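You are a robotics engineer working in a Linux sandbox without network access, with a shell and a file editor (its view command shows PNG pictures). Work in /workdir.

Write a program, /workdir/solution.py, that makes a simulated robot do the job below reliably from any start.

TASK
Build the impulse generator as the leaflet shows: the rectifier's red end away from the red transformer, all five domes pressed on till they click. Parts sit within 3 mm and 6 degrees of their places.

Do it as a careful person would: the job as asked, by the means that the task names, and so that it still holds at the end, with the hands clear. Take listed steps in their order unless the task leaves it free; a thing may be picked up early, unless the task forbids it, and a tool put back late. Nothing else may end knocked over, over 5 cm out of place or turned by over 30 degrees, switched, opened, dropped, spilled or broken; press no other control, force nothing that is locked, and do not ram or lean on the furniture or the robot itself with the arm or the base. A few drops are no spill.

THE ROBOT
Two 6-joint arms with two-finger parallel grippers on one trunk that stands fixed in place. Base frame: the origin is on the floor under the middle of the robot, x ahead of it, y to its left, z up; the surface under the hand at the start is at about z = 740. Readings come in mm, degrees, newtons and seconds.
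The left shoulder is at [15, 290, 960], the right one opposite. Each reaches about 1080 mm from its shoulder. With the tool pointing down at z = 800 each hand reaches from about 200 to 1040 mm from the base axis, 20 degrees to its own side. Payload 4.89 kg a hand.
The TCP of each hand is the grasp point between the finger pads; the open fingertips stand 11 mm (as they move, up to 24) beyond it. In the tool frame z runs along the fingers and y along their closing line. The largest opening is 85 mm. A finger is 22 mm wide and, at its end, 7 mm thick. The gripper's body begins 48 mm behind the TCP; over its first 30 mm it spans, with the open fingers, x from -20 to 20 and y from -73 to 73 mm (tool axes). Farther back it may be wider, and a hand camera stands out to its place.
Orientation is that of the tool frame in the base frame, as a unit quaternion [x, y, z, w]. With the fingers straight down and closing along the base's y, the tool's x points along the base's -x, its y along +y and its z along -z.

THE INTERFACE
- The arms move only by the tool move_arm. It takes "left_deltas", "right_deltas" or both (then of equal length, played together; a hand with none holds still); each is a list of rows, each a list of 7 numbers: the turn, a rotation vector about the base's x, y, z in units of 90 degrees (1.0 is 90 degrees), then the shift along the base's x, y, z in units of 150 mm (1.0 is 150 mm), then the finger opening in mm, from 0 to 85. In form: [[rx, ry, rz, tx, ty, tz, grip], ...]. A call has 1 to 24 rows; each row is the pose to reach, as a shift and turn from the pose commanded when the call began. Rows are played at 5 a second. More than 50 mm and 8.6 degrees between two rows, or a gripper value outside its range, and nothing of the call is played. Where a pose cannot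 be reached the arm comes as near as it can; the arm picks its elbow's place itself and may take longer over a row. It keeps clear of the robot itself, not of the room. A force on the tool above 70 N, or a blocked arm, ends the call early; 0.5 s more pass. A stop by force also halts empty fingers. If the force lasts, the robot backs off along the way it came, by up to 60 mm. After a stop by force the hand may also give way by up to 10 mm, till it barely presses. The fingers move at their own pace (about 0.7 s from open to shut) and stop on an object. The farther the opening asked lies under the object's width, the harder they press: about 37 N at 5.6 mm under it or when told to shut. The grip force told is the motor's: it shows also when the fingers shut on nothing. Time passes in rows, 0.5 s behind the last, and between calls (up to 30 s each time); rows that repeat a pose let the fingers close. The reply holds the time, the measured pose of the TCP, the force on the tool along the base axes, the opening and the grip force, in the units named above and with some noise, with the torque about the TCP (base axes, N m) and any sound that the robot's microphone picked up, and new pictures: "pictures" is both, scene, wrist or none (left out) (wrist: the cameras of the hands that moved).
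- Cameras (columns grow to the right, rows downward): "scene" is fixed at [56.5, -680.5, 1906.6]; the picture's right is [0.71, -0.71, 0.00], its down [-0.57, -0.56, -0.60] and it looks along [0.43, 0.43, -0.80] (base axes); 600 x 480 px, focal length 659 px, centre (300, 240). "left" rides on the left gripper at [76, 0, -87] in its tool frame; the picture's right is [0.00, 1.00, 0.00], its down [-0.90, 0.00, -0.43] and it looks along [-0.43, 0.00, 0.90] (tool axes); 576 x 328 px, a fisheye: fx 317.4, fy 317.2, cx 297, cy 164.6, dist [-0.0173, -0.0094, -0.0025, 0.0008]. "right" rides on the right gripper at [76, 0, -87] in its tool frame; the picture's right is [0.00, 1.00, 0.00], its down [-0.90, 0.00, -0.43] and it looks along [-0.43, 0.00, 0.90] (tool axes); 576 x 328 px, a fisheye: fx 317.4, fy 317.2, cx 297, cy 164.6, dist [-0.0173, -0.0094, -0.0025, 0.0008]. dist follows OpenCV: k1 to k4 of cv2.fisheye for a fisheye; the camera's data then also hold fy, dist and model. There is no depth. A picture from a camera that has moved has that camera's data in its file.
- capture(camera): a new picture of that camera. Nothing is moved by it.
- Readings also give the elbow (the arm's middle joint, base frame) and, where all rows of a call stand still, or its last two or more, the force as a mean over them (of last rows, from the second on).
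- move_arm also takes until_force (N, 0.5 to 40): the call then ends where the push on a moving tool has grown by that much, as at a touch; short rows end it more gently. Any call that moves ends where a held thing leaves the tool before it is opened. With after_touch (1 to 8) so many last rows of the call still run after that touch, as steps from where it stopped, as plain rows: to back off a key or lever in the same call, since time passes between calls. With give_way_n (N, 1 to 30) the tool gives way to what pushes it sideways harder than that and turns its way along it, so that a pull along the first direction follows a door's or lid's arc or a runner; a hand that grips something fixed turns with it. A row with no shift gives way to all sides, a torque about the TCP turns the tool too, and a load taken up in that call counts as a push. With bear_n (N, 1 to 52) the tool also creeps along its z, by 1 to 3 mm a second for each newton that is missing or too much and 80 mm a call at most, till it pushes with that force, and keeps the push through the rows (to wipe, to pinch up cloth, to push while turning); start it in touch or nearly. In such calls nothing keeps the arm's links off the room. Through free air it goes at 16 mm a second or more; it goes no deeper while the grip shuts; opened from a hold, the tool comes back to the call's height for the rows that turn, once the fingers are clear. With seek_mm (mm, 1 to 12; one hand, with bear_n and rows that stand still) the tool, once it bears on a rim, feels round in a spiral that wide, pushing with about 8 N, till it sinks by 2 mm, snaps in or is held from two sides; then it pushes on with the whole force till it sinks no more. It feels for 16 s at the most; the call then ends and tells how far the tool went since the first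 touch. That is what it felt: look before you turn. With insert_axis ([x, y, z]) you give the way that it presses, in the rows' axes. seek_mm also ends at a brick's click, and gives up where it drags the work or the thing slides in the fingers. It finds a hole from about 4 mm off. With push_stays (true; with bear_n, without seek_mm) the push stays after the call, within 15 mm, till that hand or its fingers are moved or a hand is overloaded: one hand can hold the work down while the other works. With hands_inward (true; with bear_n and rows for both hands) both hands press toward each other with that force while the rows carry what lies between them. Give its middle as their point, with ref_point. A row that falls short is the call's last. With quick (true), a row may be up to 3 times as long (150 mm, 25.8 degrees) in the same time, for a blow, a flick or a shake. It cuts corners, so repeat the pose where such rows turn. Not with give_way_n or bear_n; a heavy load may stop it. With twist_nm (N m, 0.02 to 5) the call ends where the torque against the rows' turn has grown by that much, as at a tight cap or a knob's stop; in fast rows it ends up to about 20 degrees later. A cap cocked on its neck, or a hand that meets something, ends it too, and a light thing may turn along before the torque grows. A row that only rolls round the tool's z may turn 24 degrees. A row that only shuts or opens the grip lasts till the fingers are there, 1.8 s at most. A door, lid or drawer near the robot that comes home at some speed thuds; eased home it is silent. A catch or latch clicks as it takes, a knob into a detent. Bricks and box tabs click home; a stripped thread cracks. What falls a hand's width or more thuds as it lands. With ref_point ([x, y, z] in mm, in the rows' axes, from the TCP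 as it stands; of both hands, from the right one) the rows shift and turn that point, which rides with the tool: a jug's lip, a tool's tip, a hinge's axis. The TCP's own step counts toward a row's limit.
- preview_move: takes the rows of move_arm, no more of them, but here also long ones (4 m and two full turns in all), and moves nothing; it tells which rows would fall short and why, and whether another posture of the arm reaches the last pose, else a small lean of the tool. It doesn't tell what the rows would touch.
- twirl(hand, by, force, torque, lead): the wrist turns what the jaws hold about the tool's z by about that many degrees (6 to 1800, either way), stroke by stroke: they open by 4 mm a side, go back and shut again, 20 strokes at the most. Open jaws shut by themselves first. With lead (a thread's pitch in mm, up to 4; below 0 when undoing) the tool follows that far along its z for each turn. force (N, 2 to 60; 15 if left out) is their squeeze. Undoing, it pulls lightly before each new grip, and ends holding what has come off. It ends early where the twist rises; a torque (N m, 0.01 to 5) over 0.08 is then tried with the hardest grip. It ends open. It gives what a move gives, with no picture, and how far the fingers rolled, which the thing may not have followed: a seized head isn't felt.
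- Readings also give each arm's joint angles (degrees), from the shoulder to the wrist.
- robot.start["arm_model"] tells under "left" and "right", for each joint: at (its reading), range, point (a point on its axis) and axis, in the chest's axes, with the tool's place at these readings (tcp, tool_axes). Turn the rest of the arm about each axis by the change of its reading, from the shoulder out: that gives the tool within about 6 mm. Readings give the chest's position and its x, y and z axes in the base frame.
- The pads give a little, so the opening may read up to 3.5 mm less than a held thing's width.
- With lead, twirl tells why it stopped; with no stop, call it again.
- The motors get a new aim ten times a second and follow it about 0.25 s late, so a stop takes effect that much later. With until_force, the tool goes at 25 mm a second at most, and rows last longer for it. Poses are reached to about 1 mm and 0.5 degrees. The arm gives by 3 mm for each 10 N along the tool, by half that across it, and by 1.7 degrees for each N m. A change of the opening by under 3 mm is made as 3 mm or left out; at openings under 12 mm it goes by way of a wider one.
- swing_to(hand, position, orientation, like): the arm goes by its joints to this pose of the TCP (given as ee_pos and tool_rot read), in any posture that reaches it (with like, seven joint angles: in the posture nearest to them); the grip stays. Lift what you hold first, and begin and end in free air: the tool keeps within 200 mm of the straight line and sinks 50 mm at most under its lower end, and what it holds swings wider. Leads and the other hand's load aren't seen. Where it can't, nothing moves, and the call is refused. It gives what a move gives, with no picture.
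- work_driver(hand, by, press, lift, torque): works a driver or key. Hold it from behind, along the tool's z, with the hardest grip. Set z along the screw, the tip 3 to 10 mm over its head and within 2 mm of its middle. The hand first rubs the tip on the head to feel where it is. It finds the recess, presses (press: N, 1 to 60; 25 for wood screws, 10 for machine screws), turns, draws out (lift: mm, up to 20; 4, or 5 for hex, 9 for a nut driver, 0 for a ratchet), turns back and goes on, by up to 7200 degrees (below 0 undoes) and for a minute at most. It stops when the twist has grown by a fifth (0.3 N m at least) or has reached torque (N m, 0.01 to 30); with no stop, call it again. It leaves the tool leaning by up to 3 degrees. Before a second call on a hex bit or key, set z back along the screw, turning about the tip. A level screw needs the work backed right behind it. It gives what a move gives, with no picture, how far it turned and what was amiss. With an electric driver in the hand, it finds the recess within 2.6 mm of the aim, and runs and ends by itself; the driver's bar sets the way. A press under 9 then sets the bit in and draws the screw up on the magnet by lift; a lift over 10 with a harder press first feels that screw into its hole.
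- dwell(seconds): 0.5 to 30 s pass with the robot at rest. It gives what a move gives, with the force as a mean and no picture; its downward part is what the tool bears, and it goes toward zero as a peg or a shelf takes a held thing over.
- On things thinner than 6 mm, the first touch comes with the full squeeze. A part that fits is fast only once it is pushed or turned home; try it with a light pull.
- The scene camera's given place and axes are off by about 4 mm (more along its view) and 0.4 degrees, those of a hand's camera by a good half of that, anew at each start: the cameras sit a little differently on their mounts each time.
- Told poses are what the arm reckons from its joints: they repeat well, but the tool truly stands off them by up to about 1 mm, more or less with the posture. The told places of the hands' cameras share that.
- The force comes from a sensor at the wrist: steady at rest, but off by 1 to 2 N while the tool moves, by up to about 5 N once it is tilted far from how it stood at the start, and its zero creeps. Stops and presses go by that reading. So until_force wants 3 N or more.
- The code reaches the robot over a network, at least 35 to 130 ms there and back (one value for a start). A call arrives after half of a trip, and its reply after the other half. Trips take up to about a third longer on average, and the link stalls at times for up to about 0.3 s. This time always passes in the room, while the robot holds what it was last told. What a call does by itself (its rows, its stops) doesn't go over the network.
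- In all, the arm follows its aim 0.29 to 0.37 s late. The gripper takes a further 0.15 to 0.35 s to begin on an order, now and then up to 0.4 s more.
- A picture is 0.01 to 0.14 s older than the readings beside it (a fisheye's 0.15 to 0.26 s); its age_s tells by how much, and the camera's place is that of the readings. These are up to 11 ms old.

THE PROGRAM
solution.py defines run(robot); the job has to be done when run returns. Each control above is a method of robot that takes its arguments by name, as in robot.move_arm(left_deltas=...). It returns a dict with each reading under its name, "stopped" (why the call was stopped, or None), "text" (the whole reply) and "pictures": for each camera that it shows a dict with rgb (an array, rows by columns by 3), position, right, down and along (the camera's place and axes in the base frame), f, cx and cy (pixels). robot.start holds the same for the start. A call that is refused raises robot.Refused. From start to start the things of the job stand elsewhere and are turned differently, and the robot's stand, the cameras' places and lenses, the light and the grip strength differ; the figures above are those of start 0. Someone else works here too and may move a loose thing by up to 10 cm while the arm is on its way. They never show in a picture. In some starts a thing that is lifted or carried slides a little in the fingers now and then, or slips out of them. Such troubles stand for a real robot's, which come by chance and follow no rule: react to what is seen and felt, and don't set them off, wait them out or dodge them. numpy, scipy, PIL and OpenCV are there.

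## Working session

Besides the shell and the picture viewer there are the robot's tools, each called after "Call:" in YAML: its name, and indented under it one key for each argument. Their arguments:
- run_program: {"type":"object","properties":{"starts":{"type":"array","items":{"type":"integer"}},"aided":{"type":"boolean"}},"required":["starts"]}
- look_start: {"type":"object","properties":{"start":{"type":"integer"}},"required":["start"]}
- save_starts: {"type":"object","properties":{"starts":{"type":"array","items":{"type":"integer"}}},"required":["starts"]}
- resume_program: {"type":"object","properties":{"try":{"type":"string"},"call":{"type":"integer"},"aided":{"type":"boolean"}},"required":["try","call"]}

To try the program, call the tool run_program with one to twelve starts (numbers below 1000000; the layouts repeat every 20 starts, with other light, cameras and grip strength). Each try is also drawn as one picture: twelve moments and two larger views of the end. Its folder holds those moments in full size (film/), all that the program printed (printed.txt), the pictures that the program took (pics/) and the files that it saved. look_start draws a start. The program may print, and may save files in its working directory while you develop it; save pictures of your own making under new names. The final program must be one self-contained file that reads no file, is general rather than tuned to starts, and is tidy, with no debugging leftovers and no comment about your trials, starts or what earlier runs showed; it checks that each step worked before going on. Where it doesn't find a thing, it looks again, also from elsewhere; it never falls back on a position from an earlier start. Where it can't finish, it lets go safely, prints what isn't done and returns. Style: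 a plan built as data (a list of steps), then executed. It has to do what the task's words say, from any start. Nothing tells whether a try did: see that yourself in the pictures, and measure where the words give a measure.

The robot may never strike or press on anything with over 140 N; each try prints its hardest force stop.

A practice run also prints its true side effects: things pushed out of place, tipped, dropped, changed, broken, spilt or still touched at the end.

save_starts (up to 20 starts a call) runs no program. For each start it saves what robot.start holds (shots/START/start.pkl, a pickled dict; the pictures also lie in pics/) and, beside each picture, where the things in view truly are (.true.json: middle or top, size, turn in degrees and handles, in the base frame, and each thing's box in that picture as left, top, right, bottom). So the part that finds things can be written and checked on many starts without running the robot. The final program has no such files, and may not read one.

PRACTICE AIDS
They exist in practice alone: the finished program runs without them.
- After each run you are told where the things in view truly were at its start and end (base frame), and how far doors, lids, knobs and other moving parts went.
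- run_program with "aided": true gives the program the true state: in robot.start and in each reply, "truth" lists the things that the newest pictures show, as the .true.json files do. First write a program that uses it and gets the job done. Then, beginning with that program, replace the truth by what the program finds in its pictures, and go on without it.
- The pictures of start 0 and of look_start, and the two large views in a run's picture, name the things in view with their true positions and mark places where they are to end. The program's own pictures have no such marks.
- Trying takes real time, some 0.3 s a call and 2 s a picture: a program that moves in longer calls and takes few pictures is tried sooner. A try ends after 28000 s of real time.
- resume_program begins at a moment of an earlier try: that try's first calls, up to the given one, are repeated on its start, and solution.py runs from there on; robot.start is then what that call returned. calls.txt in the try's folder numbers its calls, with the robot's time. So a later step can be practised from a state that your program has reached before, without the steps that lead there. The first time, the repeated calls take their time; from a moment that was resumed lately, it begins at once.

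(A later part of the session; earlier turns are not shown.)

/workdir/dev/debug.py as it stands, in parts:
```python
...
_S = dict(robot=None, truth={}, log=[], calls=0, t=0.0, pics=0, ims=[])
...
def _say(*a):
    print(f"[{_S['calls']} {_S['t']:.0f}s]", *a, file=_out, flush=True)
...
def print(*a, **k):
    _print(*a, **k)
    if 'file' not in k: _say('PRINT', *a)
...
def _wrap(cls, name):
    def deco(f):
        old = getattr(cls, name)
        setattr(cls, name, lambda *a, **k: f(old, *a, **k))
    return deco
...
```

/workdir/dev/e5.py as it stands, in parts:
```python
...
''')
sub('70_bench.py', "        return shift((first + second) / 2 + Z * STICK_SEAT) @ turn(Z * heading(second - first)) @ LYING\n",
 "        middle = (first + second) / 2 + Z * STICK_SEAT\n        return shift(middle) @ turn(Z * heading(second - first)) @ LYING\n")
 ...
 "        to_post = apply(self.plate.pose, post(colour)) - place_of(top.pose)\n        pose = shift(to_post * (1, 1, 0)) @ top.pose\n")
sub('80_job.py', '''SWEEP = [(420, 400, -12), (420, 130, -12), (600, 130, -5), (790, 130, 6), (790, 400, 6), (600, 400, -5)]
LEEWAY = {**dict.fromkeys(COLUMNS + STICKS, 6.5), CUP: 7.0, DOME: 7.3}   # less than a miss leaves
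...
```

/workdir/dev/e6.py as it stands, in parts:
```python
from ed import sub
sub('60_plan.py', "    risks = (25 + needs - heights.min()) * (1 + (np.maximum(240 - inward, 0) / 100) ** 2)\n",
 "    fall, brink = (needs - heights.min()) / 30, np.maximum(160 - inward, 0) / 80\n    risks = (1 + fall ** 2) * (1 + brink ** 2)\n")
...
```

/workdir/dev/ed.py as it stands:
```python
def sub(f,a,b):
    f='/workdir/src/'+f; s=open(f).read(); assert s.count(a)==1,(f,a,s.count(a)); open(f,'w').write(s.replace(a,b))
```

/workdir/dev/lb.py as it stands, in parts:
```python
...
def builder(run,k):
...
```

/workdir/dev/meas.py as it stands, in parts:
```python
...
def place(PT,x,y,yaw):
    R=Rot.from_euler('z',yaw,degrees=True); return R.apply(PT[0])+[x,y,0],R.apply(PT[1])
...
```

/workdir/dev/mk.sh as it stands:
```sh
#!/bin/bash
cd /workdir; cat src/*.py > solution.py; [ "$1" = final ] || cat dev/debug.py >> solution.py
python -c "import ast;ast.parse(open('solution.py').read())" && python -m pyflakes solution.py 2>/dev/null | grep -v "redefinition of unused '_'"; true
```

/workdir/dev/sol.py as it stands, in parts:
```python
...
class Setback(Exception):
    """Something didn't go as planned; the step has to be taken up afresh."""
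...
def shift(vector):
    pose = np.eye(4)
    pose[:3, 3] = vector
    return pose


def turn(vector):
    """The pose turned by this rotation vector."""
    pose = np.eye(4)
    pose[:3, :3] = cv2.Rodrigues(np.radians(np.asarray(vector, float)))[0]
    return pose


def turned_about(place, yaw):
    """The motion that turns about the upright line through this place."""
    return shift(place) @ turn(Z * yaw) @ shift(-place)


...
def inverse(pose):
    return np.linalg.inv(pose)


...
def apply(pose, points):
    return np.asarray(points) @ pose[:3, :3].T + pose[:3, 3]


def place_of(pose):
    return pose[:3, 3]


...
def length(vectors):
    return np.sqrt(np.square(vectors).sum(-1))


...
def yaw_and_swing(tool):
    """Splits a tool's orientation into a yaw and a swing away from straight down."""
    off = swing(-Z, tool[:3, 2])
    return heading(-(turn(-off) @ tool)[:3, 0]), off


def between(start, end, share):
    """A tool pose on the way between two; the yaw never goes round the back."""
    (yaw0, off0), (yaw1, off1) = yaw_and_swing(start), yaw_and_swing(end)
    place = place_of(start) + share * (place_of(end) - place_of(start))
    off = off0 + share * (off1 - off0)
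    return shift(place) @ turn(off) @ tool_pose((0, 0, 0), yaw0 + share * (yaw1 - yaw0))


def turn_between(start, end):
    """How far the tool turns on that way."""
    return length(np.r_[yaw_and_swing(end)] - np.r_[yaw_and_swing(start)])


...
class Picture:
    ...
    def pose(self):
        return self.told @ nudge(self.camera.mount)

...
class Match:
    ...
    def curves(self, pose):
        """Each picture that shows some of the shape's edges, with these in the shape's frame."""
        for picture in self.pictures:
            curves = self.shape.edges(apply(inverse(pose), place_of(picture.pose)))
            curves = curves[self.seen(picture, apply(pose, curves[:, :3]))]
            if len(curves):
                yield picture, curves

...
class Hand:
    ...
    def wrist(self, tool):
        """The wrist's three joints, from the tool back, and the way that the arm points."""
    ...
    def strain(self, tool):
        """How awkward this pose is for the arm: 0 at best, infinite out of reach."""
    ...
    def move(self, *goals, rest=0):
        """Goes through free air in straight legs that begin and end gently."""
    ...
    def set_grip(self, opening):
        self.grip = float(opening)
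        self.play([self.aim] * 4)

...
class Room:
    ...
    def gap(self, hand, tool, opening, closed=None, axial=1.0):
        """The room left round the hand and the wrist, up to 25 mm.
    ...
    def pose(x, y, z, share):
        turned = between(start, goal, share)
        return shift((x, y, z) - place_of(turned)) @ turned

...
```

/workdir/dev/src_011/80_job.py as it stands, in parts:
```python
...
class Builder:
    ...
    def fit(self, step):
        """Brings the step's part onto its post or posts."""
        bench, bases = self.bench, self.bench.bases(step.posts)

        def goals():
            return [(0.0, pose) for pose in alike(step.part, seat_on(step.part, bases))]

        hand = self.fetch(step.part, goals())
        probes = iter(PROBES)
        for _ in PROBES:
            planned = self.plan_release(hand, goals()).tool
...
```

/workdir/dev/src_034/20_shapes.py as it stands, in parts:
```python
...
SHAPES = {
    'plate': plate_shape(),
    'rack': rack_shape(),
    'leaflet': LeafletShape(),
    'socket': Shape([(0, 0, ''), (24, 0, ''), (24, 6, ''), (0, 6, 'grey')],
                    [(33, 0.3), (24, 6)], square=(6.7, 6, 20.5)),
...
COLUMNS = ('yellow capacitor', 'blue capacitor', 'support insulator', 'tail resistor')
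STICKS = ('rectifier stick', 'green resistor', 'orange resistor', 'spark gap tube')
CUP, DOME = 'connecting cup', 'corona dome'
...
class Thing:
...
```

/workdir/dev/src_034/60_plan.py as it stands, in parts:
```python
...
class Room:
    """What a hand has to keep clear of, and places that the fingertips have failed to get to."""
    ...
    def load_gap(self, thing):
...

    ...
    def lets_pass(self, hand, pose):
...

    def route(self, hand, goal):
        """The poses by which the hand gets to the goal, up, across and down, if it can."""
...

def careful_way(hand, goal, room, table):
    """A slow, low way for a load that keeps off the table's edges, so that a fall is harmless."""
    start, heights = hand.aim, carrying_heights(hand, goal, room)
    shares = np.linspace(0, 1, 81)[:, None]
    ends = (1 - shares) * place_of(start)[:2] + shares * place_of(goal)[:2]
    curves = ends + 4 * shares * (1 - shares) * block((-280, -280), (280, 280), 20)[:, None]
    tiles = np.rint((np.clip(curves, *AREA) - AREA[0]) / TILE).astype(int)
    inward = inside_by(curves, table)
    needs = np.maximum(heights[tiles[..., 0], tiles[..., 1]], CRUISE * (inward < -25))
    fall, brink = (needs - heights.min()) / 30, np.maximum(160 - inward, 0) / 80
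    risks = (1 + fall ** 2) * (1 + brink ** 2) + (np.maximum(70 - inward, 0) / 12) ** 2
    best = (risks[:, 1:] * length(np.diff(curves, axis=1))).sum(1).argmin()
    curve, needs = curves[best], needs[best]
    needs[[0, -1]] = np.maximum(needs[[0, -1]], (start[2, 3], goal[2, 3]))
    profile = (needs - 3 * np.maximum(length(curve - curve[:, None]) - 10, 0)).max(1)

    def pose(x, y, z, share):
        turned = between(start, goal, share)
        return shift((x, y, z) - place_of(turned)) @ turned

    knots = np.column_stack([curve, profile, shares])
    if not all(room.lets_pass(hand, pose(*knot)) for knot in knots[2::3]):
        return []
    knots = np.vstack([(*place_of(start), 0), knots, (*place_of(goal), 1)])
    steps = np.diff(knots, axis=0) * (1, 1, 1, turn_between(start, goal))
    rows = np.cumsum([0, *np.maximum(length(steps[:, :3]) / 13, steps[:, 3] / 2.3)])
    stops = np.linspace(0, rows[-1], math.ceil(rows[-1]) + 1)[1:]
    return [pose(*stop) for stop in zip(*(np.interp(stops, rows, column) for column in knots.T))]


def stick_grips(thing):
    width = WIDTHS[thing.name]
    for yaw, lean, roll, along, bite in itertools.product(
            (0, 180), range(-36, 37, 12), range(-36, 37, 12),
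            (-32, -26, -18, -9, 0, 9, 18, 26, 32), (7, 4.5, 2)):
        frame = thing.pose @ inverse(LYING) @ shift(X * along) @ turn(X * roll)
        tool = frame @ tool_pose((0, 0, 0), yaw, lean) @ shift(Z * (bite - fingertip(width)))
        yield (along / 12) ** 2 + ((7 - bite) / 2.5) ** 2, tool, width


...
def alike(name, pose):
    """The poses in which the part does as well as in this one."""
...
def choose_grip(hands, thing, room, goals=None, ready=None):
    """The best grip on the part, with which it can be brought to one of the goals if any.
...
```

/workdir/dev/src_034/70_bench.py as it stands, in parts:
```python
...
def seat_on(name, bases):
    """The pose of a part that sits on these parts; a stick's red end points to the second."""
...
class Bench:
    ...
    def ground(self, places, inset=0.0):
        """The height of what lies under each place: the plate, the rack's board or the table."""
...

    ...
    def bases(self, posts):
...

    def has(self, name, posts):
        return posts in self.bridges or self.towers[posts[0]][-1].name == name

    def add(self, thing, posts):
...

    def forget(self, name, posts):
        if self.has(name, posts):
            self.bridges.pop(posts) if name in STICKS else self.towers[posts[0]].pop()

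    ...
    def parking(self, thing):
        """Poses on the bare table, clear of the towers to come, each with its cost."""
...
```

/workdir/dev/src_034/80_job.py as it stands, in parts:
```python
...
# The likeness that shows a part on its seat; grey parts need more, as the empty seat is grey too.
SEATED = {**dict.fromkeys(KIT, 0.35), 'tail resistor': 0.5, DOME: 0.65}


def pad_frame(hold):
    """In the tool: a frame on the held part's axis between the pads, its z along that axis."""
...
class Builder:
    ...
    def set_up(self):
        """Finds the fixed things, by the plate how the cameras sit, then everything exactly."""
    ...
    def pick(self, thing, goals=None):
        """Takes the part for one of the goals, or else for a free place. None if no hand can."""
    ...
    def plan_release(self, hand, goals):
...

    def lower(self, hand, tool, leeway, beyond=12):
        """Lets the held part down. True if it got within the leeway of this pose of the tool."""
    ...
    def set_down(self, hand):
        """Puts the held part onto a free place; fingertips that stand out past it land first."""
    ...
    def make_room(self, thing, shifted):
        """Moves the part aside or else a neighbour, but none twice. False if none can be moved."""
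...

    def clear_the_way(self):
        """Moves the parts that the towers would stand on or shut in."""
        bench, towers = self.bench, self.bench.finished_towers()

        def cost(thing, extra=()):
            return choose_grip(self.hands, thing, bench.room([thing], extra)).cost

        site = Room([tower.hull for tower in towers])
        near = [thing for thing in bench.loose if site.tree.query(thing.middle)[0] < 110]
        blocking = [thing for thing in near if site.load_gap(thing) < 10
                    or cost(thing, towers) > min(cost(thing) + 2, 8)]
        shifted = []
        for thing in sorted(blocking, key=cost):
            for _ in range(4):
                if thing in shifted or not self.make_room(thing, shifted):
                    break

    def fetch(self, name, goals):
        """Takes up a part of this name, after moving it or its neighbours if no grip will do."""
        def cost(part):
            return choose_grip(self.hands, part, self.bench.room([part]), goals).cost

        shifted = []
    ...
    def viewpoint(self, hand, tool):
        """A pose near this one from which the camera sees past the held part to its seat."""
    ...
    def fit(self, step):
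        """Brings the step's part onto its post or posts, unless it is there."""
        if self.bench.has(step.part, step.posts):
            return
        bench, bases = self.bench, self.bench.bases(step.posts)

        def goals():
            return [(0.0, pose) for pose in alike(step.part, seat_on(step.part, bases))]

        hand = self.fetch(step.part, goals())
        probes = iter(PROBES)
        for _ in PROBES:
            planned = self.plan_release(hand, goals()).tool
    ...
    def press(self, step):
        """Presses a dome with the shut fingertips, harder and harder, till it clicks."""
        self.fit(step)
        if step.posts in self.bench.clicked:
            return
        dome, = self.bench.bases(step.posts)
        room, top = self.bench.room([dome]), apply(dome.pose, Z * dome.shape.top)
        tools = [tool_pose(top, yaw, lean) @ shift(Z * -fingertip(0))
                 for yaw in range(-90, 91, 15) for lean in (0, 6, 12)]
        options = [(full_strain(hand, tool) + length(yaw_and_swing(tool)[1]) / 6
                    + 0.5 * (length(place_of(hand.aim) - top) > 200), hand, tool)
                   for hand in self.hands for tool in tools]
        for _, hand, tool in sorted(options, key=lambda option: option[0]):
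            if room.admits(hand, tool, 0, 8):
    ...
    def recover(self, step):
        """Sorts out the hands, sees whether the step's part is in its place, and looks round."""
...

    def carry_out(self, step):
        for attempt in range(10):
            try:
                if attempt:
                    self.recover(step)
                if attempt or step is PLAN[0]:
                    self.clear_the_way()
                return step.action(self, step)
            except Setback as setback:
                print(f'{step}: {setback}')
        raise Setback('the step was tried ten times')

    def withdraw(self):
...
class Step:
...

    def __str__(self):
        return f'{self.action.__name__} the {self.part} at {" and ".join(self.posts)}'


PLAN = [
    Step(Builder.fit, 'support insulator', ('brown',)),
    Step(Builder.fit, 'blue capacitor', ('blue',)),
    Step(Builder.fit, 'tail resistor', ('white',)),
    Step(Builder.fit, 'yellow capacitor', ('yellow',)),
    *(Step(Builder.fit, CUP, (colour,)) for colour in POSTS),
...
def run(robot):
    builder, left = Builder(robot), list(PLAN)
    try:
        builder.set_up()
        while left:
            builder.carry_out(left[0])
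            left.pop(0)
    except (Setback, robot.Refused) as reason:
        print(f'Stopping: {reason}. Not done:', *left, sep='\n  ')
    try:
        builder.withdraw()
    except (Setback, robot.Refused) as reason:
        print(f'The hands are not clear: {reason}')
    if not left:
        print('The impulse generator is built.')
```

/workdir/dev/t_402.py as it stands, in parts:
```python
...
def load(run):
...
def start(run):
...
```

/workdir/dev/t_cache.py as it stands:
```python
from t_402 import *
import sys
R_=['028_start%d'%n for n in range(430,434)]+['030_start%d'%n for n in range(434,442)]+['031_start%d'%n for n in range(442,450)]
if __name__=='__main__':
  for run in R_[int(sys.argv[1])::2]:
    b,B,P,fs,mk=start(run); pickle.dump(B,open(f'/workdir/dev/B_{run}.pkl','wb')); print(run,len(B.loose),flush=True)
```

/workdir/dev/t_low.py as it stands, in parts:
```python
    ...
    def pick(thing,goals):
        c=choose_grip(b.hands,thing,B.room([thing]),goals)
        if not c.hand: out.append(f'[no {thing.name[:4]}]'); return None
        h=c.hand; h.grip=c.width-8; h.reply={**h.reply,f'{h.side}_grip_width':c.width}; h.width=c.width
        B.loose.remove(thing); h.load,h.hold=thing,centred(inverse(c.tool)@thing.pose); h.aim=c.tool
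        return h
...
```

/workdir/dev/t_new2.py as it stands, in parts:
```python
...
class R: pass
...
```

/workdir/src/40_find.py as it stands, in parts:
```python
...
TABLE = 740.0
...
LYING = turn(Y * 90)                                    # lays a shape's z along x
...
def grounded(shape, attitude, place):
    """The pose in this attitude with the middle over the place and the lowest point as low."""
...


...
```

View /workdir/runs/034_start462/film.png

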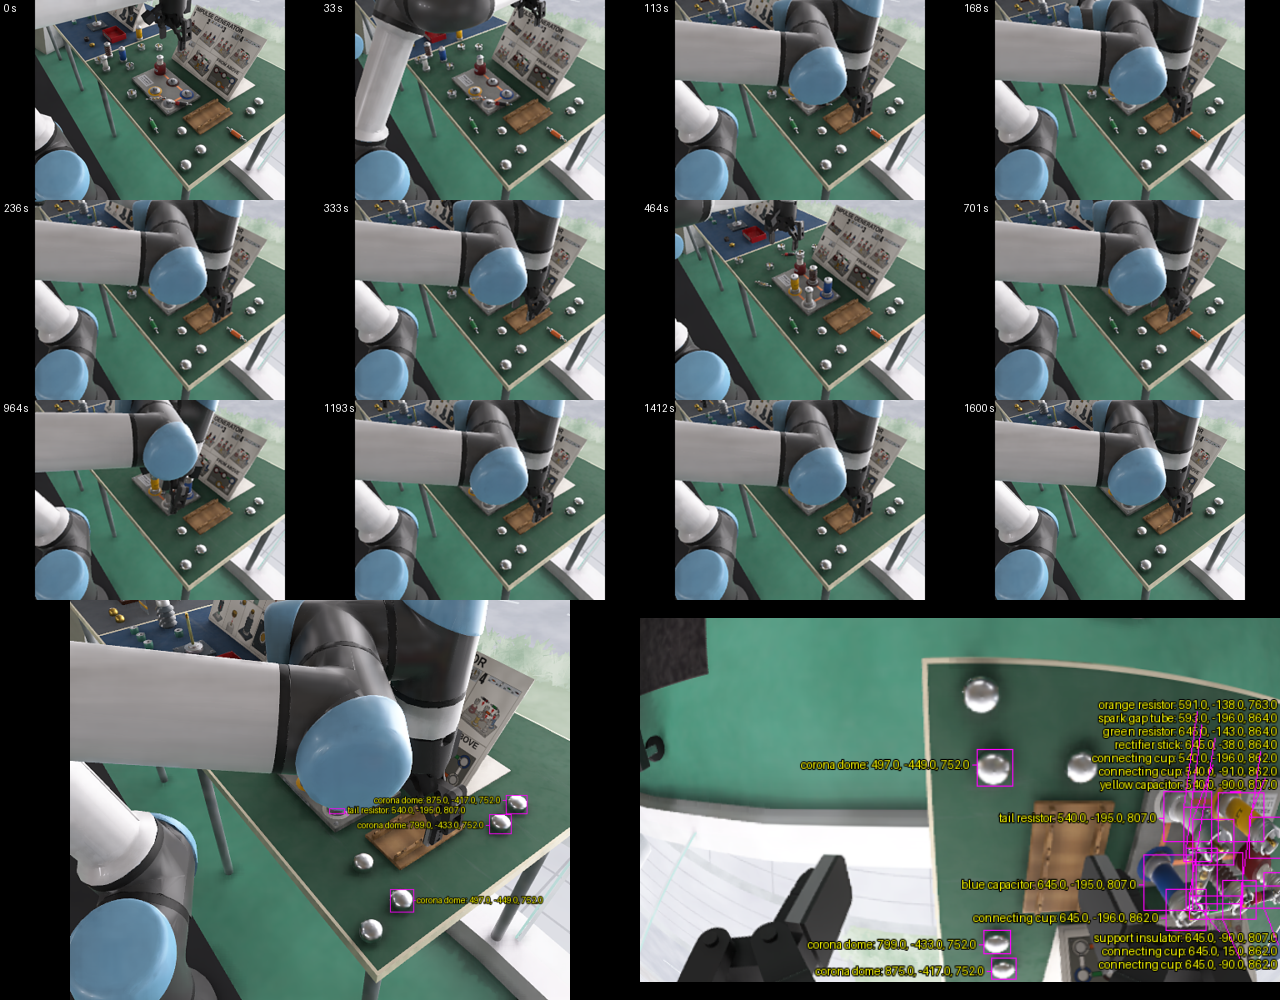

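```bash
cd /workdir/dev; cat debug.py; python - <<'E'
from ed import sub
sub('70_bench.py','''    def has(self, name, posts):
        return posts in self.bridges or self.towers[posts[0]][-1].name == name
''','''    def part(self, name, posts):
        """The part of this name that is built on these posts, if any."""
        stacked = (thing for thing in self.towers[posts[0]] if thing.name == name)
        return next(stacked, self.bridges.get(posts))
''')
sub('70_bench.py','''        if self.has(name, posts):
''','''        if self.part(name, posts):
''')
sub('80_job.py','''    def clear_the_way(self):
''','''    def in_the_way(self, thing):
        """The steps to take back, the last first, for a hand to get at a part among the towers."""
        bench = self.bench
        parts = {step: bench.part(step.part, step.posts) for step in PLAN if self.is_done(step)}
        clamped = []
        for step in reversed(parts):
            if step.part == DOME or any(step.bears(upper) for upper in clamped):
                clamped.append(step)

        def cost(steps):
            room = bench.room([thing, *(parts[step] for step in steps)])
            return choose_grip(self.hands, thing, room).cost

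        steps = [step for step in parts if step not in clamped]
        bearable = cost(steps) + 9
        for step in list(steps):
            fewer = [other for other in steps if other is not step]
            if not any(lower.bears(step) for lower in fewer) and cost(fewer) <= bearable:
                steps = fewer
        return steps[::-1]

    def take_back(self, step):
        """Lifts the step's part off again and puts it onto a free place."""
        bench, thing = self.bench, self.bench.part(step.part, step.posts)
        self.delivered, hand = None, None
        bench.forget(step.part, step.posts)
        bench.loose.append(thing)
        try:
            hand = self.pick(thing)
        finally:
            if not hand:
                bench.loose.remove(thing)
                bench.add(thing, step.posts)
        if not hand:
            raise Setback(f'the {thing.name} cannot be lifted off')
        self.set_down(hand)

    def clear_the_way(self):
''')
sub('80_job.py','''                if thing in shifted or not self.make_room(thing, shifted):
                    break

''','''                if thing in shifted or not self.make_room(thing, shifted):
                    break
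            if thing not in shifted:
                for step in self.in_the_way(thing):
                    self.take_back(step)
                self.make_room(thing, shifted)

''')
sub('80_job.py','''        """Brings the step's part onto its post or posts, unless it is there."""
        if self.bench.has(step.part, step.posts):
            return
''','''        """Brings the step's part onto its post or posts."""
''')
sub('80_job.py','''        self.fit(step)
        if step.posts in self.bench.clicked:
            return
''','')
sub('80_job.py','''    def carry_out(self, step):
        for attempt in range(10):
            try:
                if attempt:
                    self.recover(step)
                if attempt or step is PLAN[0]:
                    self.clear_the_way()
                return step.action(self, step)
            except Setback as setback:
                print(f'{step}: {setback}')
        raise Setback('the step was tried ten times')
''','''    def is_done(self, step):
        return bool(self.bench and self.bench.part(step.part, step.posts)
                    and (step.action is Builder.fit or step.posts in self.bench.clicked))

    @property
    def open_steps(self):
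        return [step for step in PLAN if not self.is_done(step)]

    def carry_out_plan(self):
        """Does the open steps in their order, and takes them up afresh after each setback."""
        step, setbacks = PLAN[0], Counter()
        while setbacks.total() < 40 and max(setbacks.values(), default=0) < 5:
            try:
                if setbacks:
                    self.recover(step)
                self.clear_the_way()
                while self.open_steps:
                    step = self.open_steps[0]
                    step.action(self, step)
                return
            except Setback as setback:
                print(f'{step}: {setback}')
                setbacks[step, str(setback)] += 1
        raise Setback('trying again does not help')
''')
sub('80_job.py','''    def __str__(self):
        return f'{self.action''','''    def bears(self, other):
        """Whether the other step's part rests on this one's, directly or not."""
        return bool(set(self.posts) & set(other.posts)) and LEVELS[self.part] < LEVELS[other.part]

    def __str__(self):
        return f'{self.action''')
sub('80_job.py','''DOME: 0.65}

''','''DOME: 0.65}
LEVELS = {**dict.fromkeys(COLUMNS, 0), CUP: 1, **dict.fromkeys(STICKS, 2), DOME: 3}

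''')
sub('80_job.py','''    builder, left = Builder(robot), list(PLAN)
    try:
        builder.set_up()
        while left:
            builder.carry_out(left[0])
            left.pop(0)
    except (Setback, robot.Refused) as reason:
        print(f'Stopping: {reason}. Not done:', *left, sep='\\n  ')
''','''    builder = Builder(robot)
    try:
        builder.set_up()
        builder.carry_out_plan()
    except (Setback, robot.Refused) as reason:
        print(f'Stopping: {reason}. Not done:', *builder.open_steps, sep='\\n  ')
''')
sub('80_job.py','''    if not left:
''','''    if not builder.open_steps:
''')
sub('60_plan.py','''    knots = np.column_stack([curve, profile, shares])
''','''    safety = np.cumsum([0, *risks[best, 1:] ** -2])     # the hand turns where it is safest
    knots = np.column_stack([curve, profile, safety / safety[-1]])
''')
E
cd /workdir; bash dev/mk.sh final; python dev/lint.py; awk 'length>100' src/*.py; python --version; grep -n "^@dataclass" -A1 src/20_shapes.py; cd dev; cat > t_dig.py <<'E'
from t_402 import *
import sys,time
r=R(); r.start=pickle.load(open('/workdir/shots/0/start.pkl','rb')); b=Builder(r)
for h in b.hands: h.aim=h.home
def stage(run,n):
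    B=pickle.load(open(f'B_{run}.pkl','rb')); b.bench=B
    for st in PLAN[:n]:
        if st.action is Builder.fit:
            B.add(Thing(st.part,seat_on(st.part,B.bases(st.posts))),st.posts); B.loose.remove([t for t in B.loose if t.name==st.part][0])
        else: B.clicked.add(st.posts)
    B.loose=[t for t in B.loose if B.ground(t.middle)<TABLE+10]
    return B
def show(B,t,tag):
    B.loose.append(t); t0=time.process_time(); c0=choose_grip(b.hands,t,B.room([t])).cost
    if c0<30: print(tag,'direct',round(c0,1)); return
    steps=b.in_the_way(t); dt=time.process_time()-t0; out=[]
    for st in steps:
        th=B.part(st.part,st.posts); B.forget(st.part,st.posts); B.loose.append(th)
        c=choose_grip(b.hands,th,B.room([th]),B.parking(th)); B.loose.remove(th); out.append((st.part[:6],st.posts[0],round(float(c.cost),1)))
    print(tag,'%.0fs'%dt,out,'then',round(choose_grip(b.hands,t,B.room([t]),B.parking(t)).cost,1),flush=True)
if __name__=='__main__':
  rng=np.random.default_rng(int(sys.argv[1]))
  B=stage('031_start442',12); show(B,Thing('orange resistor',shift((591,-138,763))@turn(Z*-9)@LYING),'462')
  for k in range(60):
    n=int(rng.choice([5,7,8,9,10,11,12,13,15,17,19,21])); B=stage('031_start442',n); name=PLAN[n].part
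    loc=rng.uniform((-80,-130),(85,90)); spot=apply(B.plate.pose,np.r_[loc,0]); yaw=rng.uniform(0,360)
    tilt=90 if name in STICKS else rng.choice([0,180] if name==DOME else [0,90])
    t=Thing(name,grounded(SHAPES[name],turn(Z*yaw)@turn(Y*tilt),spot))
    if Room([x.hull for x in B.built]).load_gap(t)<2.5: continue
    show(B,t,f'{n} {name[:8]} {loc.round()} {tilt}')
E
(OMP_NUM_THREADS=1 timeout 120 python t_dig.py 0 > g0.txt 2>&1 &) ; OMP_NUM_THREADS=1 timeout 120 python t_dig.py 1 > g1.txt 2>&1; cat g0.txt g1.txt
```

```text
# ================= development only
import pickle, time, traceback
_S = dict(robot=None, truth={}, log=[], calls=0, t=0.0, pics=0, ims=[])
_out = open('log.txt', 'w')
def _say(*a):
    print(f"[{_S['calls']} {_S['t']:.0f}s]", *a, file=_out, flush=True)
_print = print
def print(*a, **k):
    _print(*a, **k)
    if 'file' not in k: _say('PRINT', *a)
class _Robot:
    def __init__(s, r): s.r = r; s.start = r.start; s.Refused = r.Refused
    def __getattr__(s, name):
        def call(**k):
            rep = getattr(s.r, name)(**k); _S['calls'] += 1; _S['t'] = rep.get('time_s', _S['t'])
            t = rep.get('truth')
            if t: _S['truth'] = t['things'] if isinstance(t, dict) else t
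            txt = rep['text']
            odd = [l for l in txt.splitlines() if l.startswith('heard') or 'out of reach' in l]
            if odd or (rep.get('stopped') and 'until_force' not in k): _say('   !', rep.get('stopped'), *odd)
            if rep.get('stopped') and 'until_force' in k and 'grown' not in str(rep.get('stopped')) and _S.get('st') != str(rep['stopped'])[:12]:
                _S['st'] = str(rep['stopped'])[:12]; _say('   stop text:', rep['stopped'])
            return rep
        return call
def _err(name, pose):
    c = [t for t in _S['truth'] if t['name'] == name]
    if not c: return ''
    m = apply(pose, SHAPES[name].middle); t = min(c, key=lambda t: length(m - t['centre']))
    yaw = wrap(heading(pose[:3, 2]) - t['yaw'], 180) if name in STICKS else wrap(heading(pose[:3, 0]) - t['yaw'], 90) * (name != DOME)
    tilt = math.degrees(math.asin(abs(pose[2, 2]))) if name in STICKS else math.degrees(math.acos(min(1, pose[2, 2])))
    return f"err {(m - t['centre']).round(1)} yaw {yaw:.1f} tilt {tilt:.1f}/{t['tilt']}"
def _crop(pic, things, text, half=130, sc=1.5):
    u0 = pic.project(np.mean([t.middle for t in things], 0)); M = np.array([[sc, 0, sc * (half - u0[0])], [0, sc, sc * (half - u0[1])]])
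    im = cv2.warpAffine(np.ascontiguousarray(pic.data['rgb'][..., ::-1]), M, (int(2 * half * sc),) * 2, flags=cv2.INTER_CUBIC)
    for k, t in enumerate(things):
        for _, c in Match(t.shape, [pic], [o for o in things if o is not t and o.name != 'socket']).curves(t.pose):
            for u in pic.project(apply(t.pose, c[:, :3])):
                q = np.round((u - u0 + half) * sc).astype(int)
                if 0 <= q.min() and q.max() < len(im): im[q[1], q[0]] = (255, 0, 255) if k == 0 else (0, 0, 255)
    cv2.putText(im, f"{_S['calls']} {text}", (3, 12), 0, .42, (0, 255, 255), 1)
    cv2.imwrite(f"ov_{_S['calls']:04d}_{text.split()[0]}.jpg", im, [1, 92])
def _keep(tag, pics, **k):
    _S['log'].append(dict(tag=tag, call=_S['calls'], truth=_S['truth'], pics=[dict(n=p.n, side=p.side, data={a: b for a, b in p.data.items() if a != 'rgb'}, tool=p.tool, opening=p.opening, mount=p.camera.mount.copy(), gains=p.camera.gains) for p in pics], **k))
def _wrap(cls, name):
    def deco(f):
        old = getattr(cls, name)
        setattr(cls, name, lambda *a, **k: f(old, *a, **k))
    return deco
def _tp(tool):
    yaw, off = yaw_and_swing(tool); return f"{place_of(tool).round(1)} yaw {yaw:.0f} off {length(off):.0f}"
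@_wrap(Hand, 'look')
def _(old, h, *g):
    p = old(h, *g); p.n = _S['calls']; p.side = h.side; return p
@_wrap(Hand, 'feel')
def _(old, h, goal, force, step):
    r = old(h, goal, force, step)
    if r: _say(f"   touch {(place_of(h.tool) - place_of(goal)).round(1)} from goal, F {h.reading('wrist_force')} open {h.opening}")
    return r
@_wrap(Builder, 'take_stock')
def _(old, b, pics, known=None):
    t0 = time.process_time(); old(b, pics, known)
    _keep('stock', pics, known=known and [(t.name, t.pose) for t in known], loose=[(t.name, t.pose) for t in b.bench.loose], built=[(t.name, t.pose) for t in b.bench.built], fixed={k: getattr(b.bench, k) and getattr(b.bench, k).pose for k in ('plate', 'leaflet', 'rack')}, table=b.bench.table, clutter=np.packbits(b.bench.clutter.solid))
    _say(f"stock {len(b.bench.loose)}/{b.bench.wanted.total()} cpu {time.process_time() - t0:.0f} plate {place_of(b.bench.plate.pose).round(1)}", [(t.name[:5], *t.middle.round().astype(int).tolist()) for t in b.bench.loose])
@_wrap(Builder, 'look_closely')
def _(old, b, t, pics):
    before = t.pose
    try: old(b, t, pics)
    finally:
        _keep('close', pics, name=t.name, before=before, pose=t.pose)
        _say(f"  close {t.name} {t.middle.round(1)} moved {length(place_of(t.pose) - place_of(before)):.1f} like {b.bench.match(t, pics).likeness(t.pose):.2f}", _err(t.name, t.pose))
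        _crop(pics[-1], [t], 'close ' + t.name, *((130, 1.5) if t.fallen else (65, 3)))
@_wrap(Builder, 'pick')
def _(old, b, t, goals=None):
    h = old(b, t, goals)
    _say(f"  picked {t.name} by {h.side} {_tp(h.tool)} open {h.opening} hold {place_of(h.hold).round(1)}" if h else f"  no grip for {t.name}")
    return h
@_wrap(Builder, 'check_hold')
def _(old, b, h, pic):
    before = h.hold
    try: return old(b, h, pic)
    finally:
        d = h.hold @ inverse(before); now = pic.tool @ h.hold; m = Match(h.load.shape, [pic])
        _keep('hold', [pic], name=h.load.name, before=before, hold=h.hold)
        _say(f"  hold {h.load.name} shift {(apply(h.hold, h.load.shape.middle) - apply(before, h.load.shape.middle)).round(1)} turn {rotation_vector(d).round(1)} like {m.likeness(now):.2f} open {h.opening}", _err(h.load.name, now), '| before', _err(h.load.name, pic.tool @ before))
        _S['pic'] = pic
        _crop(pic, [Thing(h.load.name, now)], 'hold ' + h.load.name)
@_wrap(Builder, 'lower')
def _(old, b, h, tool, leeway, **k):
    r = old(b, h, tool, leeway, **k); _say(f"  lower {h.load.name} -> {r} at {_tp(tool)} part {apply(tool @ h.hold, h.load.shape.middle).round(1)}"); return r
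@_wrap(Builder, 'sits')
def _(old, b, step, pics):
    bases = b.bench.bases(step.posts); seat = seat_on(step.part, bases); r = old(b, step, pics)
    t = (b.bench.bridges[step.posts] if step.part in STICKS else b.bench.towers[step.posts[0]][-1]) if r else Thing(step.part, seat)
    _keep('sits', pics, name=step.part, seat=seat, pose=t.pose, ok=r, bases=[(x.name, x.pose) for x in bases], built=[(x.name, x.pose) for x in b.bench.built])
    _say(f"  sits {r} off seat {(place_of(t.pose) - place_of(seat)).round(1)} like {Match(t.shape, pics).likeness(t.pose):.2f}", _err(t.name, t.pose))
    _crop(pics[-1], [t], 'sits ' + t.name, 100, 2); return r
@_wrap(Builder, 'carry_out')
def _(old, b, step):
    _say('STEP', step, f'cpu {time.process_time():.0f}'); return old(b, step)
_run = run
def run(robot):
    try: _run(_Robot(robot))
    except Exception: print(traceback.format_exc()[-1500:])
    finally:
        _say('END', f'cpu {time.process_time():.0f}'); pickle.dump(_S['log'], open('log.pkl', 'wb')); _print('calls', _S['calls'], 'time', _S['t'])
import os, random
_N = int(os.getcwd().rsplit('start', 1)[1]) if 'start' in os.getcwd() and os.getcwd().rsplit('start', 1)[1].isdigit() else -1
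_say('start', _N, os.getcwd())
def _drop(b, h, goal, rng):
    """carry toward goal and open the fingers on the way"""
    up = at_height(h.aim, CRUISE); h.move(up)
    n = max(3, math.ceil(length(place_of(goal) - place_of(up)) / 45)); k = rng.randrange(1, n)
    goal = shift(place_of(goal) - place_of(up)) @ up
    rows = [[0, 0, 0, *((place_of(goal) - place_of(up)) * (i + 1) / n / 150), h.grip if i < k - 2 else 60] for i in range(n)]
    h.reply = h.robot.move_arm(**{f'{h.side}_deltas': np.array(rows, float).tolist()}); h.aim = h.tool; h.grip = 60.
    h.set_grip(60); _say('NOTE dropped', h.load.name); h.load = None
@_wrap(Builder, 'hand_over')
def _(old, b, h, pitch):
    _say(f'NOTE hand_over {h.load.name} from {h.side} pitch {pitch:.0f}'); r = old(b, h, pitch); _say('NOTE taken over'); return r
def _topple(b, t, rng):
    """let a part fall from a leaning hand over a free place"""
    goals = b.bench.parking(t); h = b.pick(t, goals)
    if not h: return
    tool = b.plan_release(h, goals).tool; h.move(*b.route(h, at_height(tool, CRUISE)))
    yaw = h.wrist(tool)[1] + rng.uniform(-40, 40)
    h.move(tool_pose((*place_of(tool)[:2], TABLE + (90 if t.name in COLUMNS else 125)), yaw, -40 if t.name in COLUMNS else -65), rest=2)
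    h.set_grip(70); t.pose = shift((*place_of(h.tool @ h.hold)[:2], TABLE)); b.bench.loose.append(Thing('tail resistor', t.pose)); h.load = None; _say('NOTE dropped', t.name); h.move(at_height(tool, CRUISE))
if 1000 <= _N < 2000:
    def _run(robot):
        b = Builder(robot); b.set_up(); rng = random.Random(_N)
        for name in (DOME, CUP, DOME, DOME):
            try: _topple(b, rng.choice([t for t in b.bench.loose if t.name == name]), rng)
            except Setback as x: _say('NOTE', x); break
        b.bench.loose = [t for t in b.bench.loose if t.name != 'tail resistor'] + [t for t in b.bench.loose if t.name == 'tail resistor'][:1]
        for _ in range(3):
            try:
                b.free_hands(); b.take_stock(b.sweep(), b.bench.loose); fallen = [t for t in b.bench.loose if t.fallen]
                _say('NOTE fallen', [(t.name, _err(t.name, t.pose)) for t in fallen])
                if not fallen: break
                for t in fallen: b.move_aside(t)
            except Setback as x: print(x)
        b.withdraw()
if 2000 <= _N < 3000:
    _rng = random.Random(_N); _S['drops'] = set(_rng.sample(range(18), 3)); _S['fetches'] = 0
    @_wrap(Builder, 'fetch')
    def _(old, b, name, goals):
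        h = old(b, name, goals); _S['fetches'] += 1
        if _S['fetches'] - 1 in _S['drops']:
            way = b.route(h, b.viewpoint(h, b.plan_release(h, goals).tool)); k = _rng.randrange(1, len(way))
            h.move(*way[:k + 1])
            g = h.grip; h.grip = g + 14; h.move(h.aim, *way[k + 1:k + 4], rest=2); h.set_grip(g); _say('NOTE dropped', name, k, len(way), (place_of(h.aim @ h.hold) - Z * TABLE).round()); raise Setback('injected drop')
        return h
unused globals set()
unused methods set()
unused attrs set()
Python 3.13.15
294:@dataclass(eq=False)
295-class Thing:
462 52s [('spark ', 'blue', 0.1), ('green ', 'brown', 0.4), ('rectif', 'red', 0.4), ('connec', 'yellow', 0.1), ('connec', 'brown', 0.1)] then 8.2
13 corona d [74. 49.] 180 21s [('green ', 'brown', 0.4), ('rectif', 'red', 0.4), ('connec', 'brown', 0.1)] then 7.8
462 50s [('spark ', 'blue', 0.1), ('green ', 'brown', 0.4), ('rectif', 'red', 0.4), ('connec', 'yellow', 0.1), ('connec', 'brown', 0.1)] then 8.2
```

```bash
cd /workdir/dev; python - <<'E'
from ed import sub
sub('80_job.py','''            return choose_grip(self.hands, thing, room).cost

        steps = [step for step in parts if step not in clamped]
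        bearable = cost(steps) + 9
''','''            choice = choose_grip(self.hands, thing, room)
            return choice.cost if choice.hand else math.inf

        steps = [step for step in parts if step not in clamped]
        bearable = cost(steps) + 12
        if bearable == math.inf:
            return []
''')
s=open('debug.py').read()
s=s.replace('''@_wrap(Builder, 'carry_out')
def _(old, b, step):
    _say('STEP', step, f'cpu {time.process_time():.0f}'); return old(b, step)
''','''@_wrap(Builder, 'take_back')
def _(old, b, step):
    print('BACK', step, f'cpu {time.process_time():.0f}'); return old(b, step)
''')
s+='''if 3000 <= _N < 4000:
    _S['fetches'] = 0
    @_wrap(Builder, 'fetch')
    def _(old, b, name, goals):
        h = old(b, name, goals); _S['fetches'] += 1
        if name == ('orange resistor' if _N % 2 == 0 else DOME) and not _S.get('dropped'):
            _S['dropped'] = 1; tool = b.plan_release(h, goals).tool; spot = apply(b.bench.plate.pose, (-3, -52, 146))
            tool = shift(spot - place_of(tool @ h.hold)) @ tool
            if name in STICKS: tool = min((turned_about(spot, a) @ tool for a in (-60, 60)), key=h.strain)
            h.move(*b.route(h, tool), rest=2); g = h.grip; h.set_grip(g + 14); h.set_grip(g); raise Setback('injected drop')
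        return h
'''
open('debug.py','w').write(s)
E
cd /workdir; bash dev/mk.sh final; cd dev; cat > t_way.py <<'E'
from t_dig import *
from t_cache import R_
import importlib.util
src=open('src_034/60_plan.py').read(); src=src[src.index('def careful_way'):src.index('def stick_grips')]
G=dict(choose_grip.__globals__); exec(src,G); old=G['careful_way']
for run in R_[int(sys.argv[1])::2]:
    out=[]
    for n in (9,10,11,12,8,21):
        B=stage(run,n); st=PLAN[n]; ts=[t for t in B.loose if t.name==st.part]
        if not ts: continue
        t=ts[0]; goals=[(0.,p) for p in alike(st.part,seat_on(st.part,B.bases(st.posts)))]
        for h in b.hands: h.aim=h.home; h.load=None; h.grip=85
        c=choose_grip(b.hands,t,B.room([t]),goals); h=c.hand
        if not h: continue
        B.loose.remove(t); h.aim=c.tool; h.load=t; h.width=c.width; h.grip=c.width-8; h.hold=inverse(c.tool)@t.pose; h.reply=dict(h.reply); h.reply[h.side+'_grip_width']=c.width
        g=b.viewpoint(h,b.plan_release(h,goals).tool); room=B.room()
        out.append((n,round(turn_between(h.aim,g)),len(old(h,g,room,B.table)),len(careful_way(h,g,room,B.table))))
    print(run[-3:],out,flush=True)
E
(OMP_NUM_THREADS=1 timeout 100 python t_way.py 0 > g0.txt 2>&1 &) ; OMP_NUM_THREADS=1 timeout 100 python t_way.py 1 > g1.txt 2>&1; cat g0.txt g1.txt; cd ..; bash dev/mk.sh
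```

```text
430 [(10, 119, 58, 72), (12, 30, 37, 38), (8, 4, 34, 34), (21, 30, 59, 62)]
432 [(9, 2, 57, 57), (10, 85, 51, 51), (8, 11, 30, 30), (21, 40, 41, 46)]
434 [(9, 35, 62, 62), (12, 89, 45, 53), (8, 39, 40, 40), (21, 50, 66, 66)]
436 [(9, 198, 94, 118), (10, 73, 42, 42), (12, 56, 32, 42), (8, 40, 48, 48), (21, 60, 62, 68)]
438 [(11, 102, 59, 59), (12, 72, 53, 57), (8, 64, 35, 44), (21, 50, 86, 86)]
440 [(9, 3, 49, 49), (10, 26, 26, 26), (12, 180, 84, 93), (8, 8, 40, 40), (21, 0, 34, 34)]
442 [(10, 13, 0, 0), (12, 173, 81, 98), (8, 37, 44, 44), (21, 91, 94, 104)]
444 [(9, 82, 50, 50), (10, 93, 50, 60), (11, 90, 47, 60), (8, 36, 27, 33), (21, 50, 48, 52)]
446 [(9, 157, 80, 96), (10, 8, 0, 0), (8, 36, 39, 39), (21, 30, 69, 69)]
448 [(9, 104, 63, 72), (11, 96, 50, 60), (12, 35, 30, 35), (8, 19, 51, 51), (21, 50, 58, 59)]
431 [(9, 235, 116, 116), (11, 21, 27, 27), (12, 114, 56, 68), (8, 12, 42, 42), (21, 10, 40, 40)]
433 [(9, 80, 65, 80), (10, 69, 38, 51), (11, 16, 23, 23), (12, 88, 49, 60), (8, 18, 42, 42), (21, 71, 85, 89)]
435 [(9, 61, 57, 66), (11, 61, 52, 64), (12, 170, 81, 98), (8, 0, 43, 43), (21, 70, 55, 67)]
437 [(9, 70, 44, 45), (10, 17, 0, 0), (12, 74, 69, 74), (8, 72, 43, 53), (21, 10, 41, 41)]
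439 [(10, 10, 26, 27), (12, 81, 43, 47), (8, 2, 38, 38), (21, 60, 50, 58)]
441 [(9, 199, 92, 108), (10, 121, 60, 75), (11, 49, 37, 45), (8, 14, 38, 38), (21, 50, 47, 52)]
443 [(11, 12, 39, 39), (12, 181, 0, 0), (8, 66, 46, 51), (21, 0, 27, 27)]
445 [(9, 82, 50, 50), (11, 24, 37, 38), (12, 137, 65, 72), (8, 2, 33, 33), (21, 0, 22, 22)]
447 [(10, 127, 63, 76), (11, 127, 69, 69), (12, 91, 55, 64), (8, 52, 35, 42), (21, 40, 70, 70)]
449 [(9, 1, 52, 52), (10, 183, 84, 98), (11, 5, 42, 42), (8, 23, 55, 55), (21, 70, 51, 64)]
```

```bash
cd /workdir; bash dev/mk.sh final; cd dev; cat > t_way2.py <<'E'
from t_dig import *
old=Room.lets_pass
def lp(room,h,pose):
    r=old(room,h,pose)
    if not r and V: print('   ',place_of(pose).round(),round(yaw_and_swing(pose)[0]),'strain',h.strain(pose),'gap',round(room.gap(h,pose,h.opening),1),'load',room.load_gap(Thing(h.load.name,pose@h.hold)),'way',round(h.wrist(pose)[1]),'spare',round(h.stretch-length(h.wrist(pose)[0][2]-h.shoulder)))
    return r
Room.lets_pass=lp
for run,n in (('031_start442',10),('031_start446',10),('030_start437',10),('031_start443',12)):
        V=0; B=stage(run,n); st=PLAN[n]; ts=[t for t in B.loose if t.name==st.part]
        t=ts[0]; goals=[(0.,p) for p in alike(st.part,seat_on(st.part,B.bases(st.posts)))]
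        for h in b.hands: h.aim=h.home; h.load=None; h.grip=85
        c=choose_grip(b.hands,t,B.room([t]),goals); h=c.hand
        B.loose.remove(t); h.aim=c.tool; h.load=t; h.width=c.width; h.grip=c.width-8; h.hold=inverse(c.tool)@t.pose; h.reply=dict(h.reply); h.reply[h.side+'_grip_width']=c.width
        g=b.viewpoint(h,b.plan_release(h,goals).tool); room=B.room(); V=1
        print(run,h.side,place_of(h.aim).round(),round(yaw_and_swing(h.aim)[0]),place_of(g).round(),round(yaw_and_swing(g)[0])); careful_way(h,g,room,B.table)
E
python t_way2.py; cd ..; bash dev/mk.sh
```

```text
031_start442 left [ 421. -250.  767.] -103 [ 710. -153.  926.] -90
    [ 472. -282.  847.] -103 strain inf gap 25.0 load inf way -50 spare 103
031_start446 left [ 561. -229.  766.] -98 [761. -53. 926.] -90
    [ 686. -245.  840.] -96 strain inf gap 25.0 load inf way -38 spare 5
030_start437 left [ 508. -190.  767.] -73 [ 680. -103.  926.] -90
    [ 611. -274.  848.] -77 strain inf gap 25.0 load inf way -43 spare 31
031_start443 right [ 449. -406.  766.] -91 [ 425. -183.  926.] 90
    [ 357. -260.  802.] 54 strain inf gap 25.0 load inf way 5 spare 591
```

```bash
cd /workdir/dev; python - <<'E'
s=open('../src/60_plan.py').read()
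a=s.index("    best = (risks[:, 1:]"); z=s.index("    knots = np.vstack([(*place_of(start), 0)")
s=s[:a]+'''    needs[:, [0, -1]] = np.maximum(needs[:, [0, -1]], (start[2, 3], goal[2, 3]))

    def pose(x, y, z, share):
        turned = between(start, goal, share)
        return shift((x, y, z) - place_of(turned)) @ turned

    for k in (risks[:, 1:] * length(np.diff(curves, axis=1))).sum(1).argsort()[:120:4]:
        profile = (needs[k] - 3 * np.maximum(length(curves[k] - curves[k, :, None]) - 10, 0)).max(1)
        safety = np.cumsum([0, *risks[k, 1:] ** -2])    # the hand turns where it is safest
        knots = np.column_stack([curves[k], profile, safety / safety[-1]])
        if all(room.lets_pass(hand, pose(*knot)) for knot in knots[2::3]):
            break
    else:
        return []
'''+s[z:]
open('../src/60_plan.py','w').write(s)
E
cd ..; bash dev/mk.sh final; python dev/lint.py; awk 'length>100' src/*.py; cd dev; sed -i "s/for run in R_\[int(sys.argv\[1\])::2\]/for run in ['031_start442','031_start446','030_start437','031_start443'][int(sys.argv[1])::2]/" t_way.py
(OMP_NUM_THREADS=1 timeout 100 python t_way.py 0 > g0.txt 2>&1 &) ; OMP_NUM_THREADS=1 timeout 100 python t_way.py 1 > g1.txt 2>&1; sleep 2; cat g0.txt g1.txt; cd ..; bash dev/mk.sh
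```

```text
unused globals set()
unused methods set()
unused attrs set()
442 [(10, 13, 0, 0), (12, 173, 81, 98), (8, 37, 44, 44), (21, 91, 94, 104)]
437 [(9, 70, 44, 45), (10, 17, 0, 27), (12, 74, 69, 74), (8, 72, 43, 53), (21, 10, 41, 41)]
446 [(9, 157, 80, 96), (10, 8, 0, 35), (8, 36, 39, 39), (21, 30, 69, 69)]
443 [(11, 12, 39, 39), (12, 181, 0, 87), (8, 66, 46, 51), (21, 0, 27, 27)]
```

```bash
cd /workdir/dev; python - <<'E'
from ed import sub
sub('60_plan.py','''    for k in (risks[:, 1:] * length(np.diff(curves, axis=1))).sum(1).argsort()[:120:4]:
''','''    ranking = (risks[:, 1:] * length(np.diff(curves, axis=1))).sum(1).argsort()
    for k in ranking[np.arange(28) ** 2]:
''')
E
cd ..; bash dev/mk.sh final; cd dev; OMP_NUM_THREADS=1 timeout 100 python t_way.py 0; cd ..; bash dev/mk.sh
```

```text
442 [(10, 13, 0, 36), (12, 173, 81, 98), (8, 37, 44, 44), (21, 91, 94, 104)]
437 [(9, 70, 44, 45), (10, 17, 0, 27), (12, 74, 69, 74), (8, 72, 43, 53), (21, 10, 41, 41)]
```

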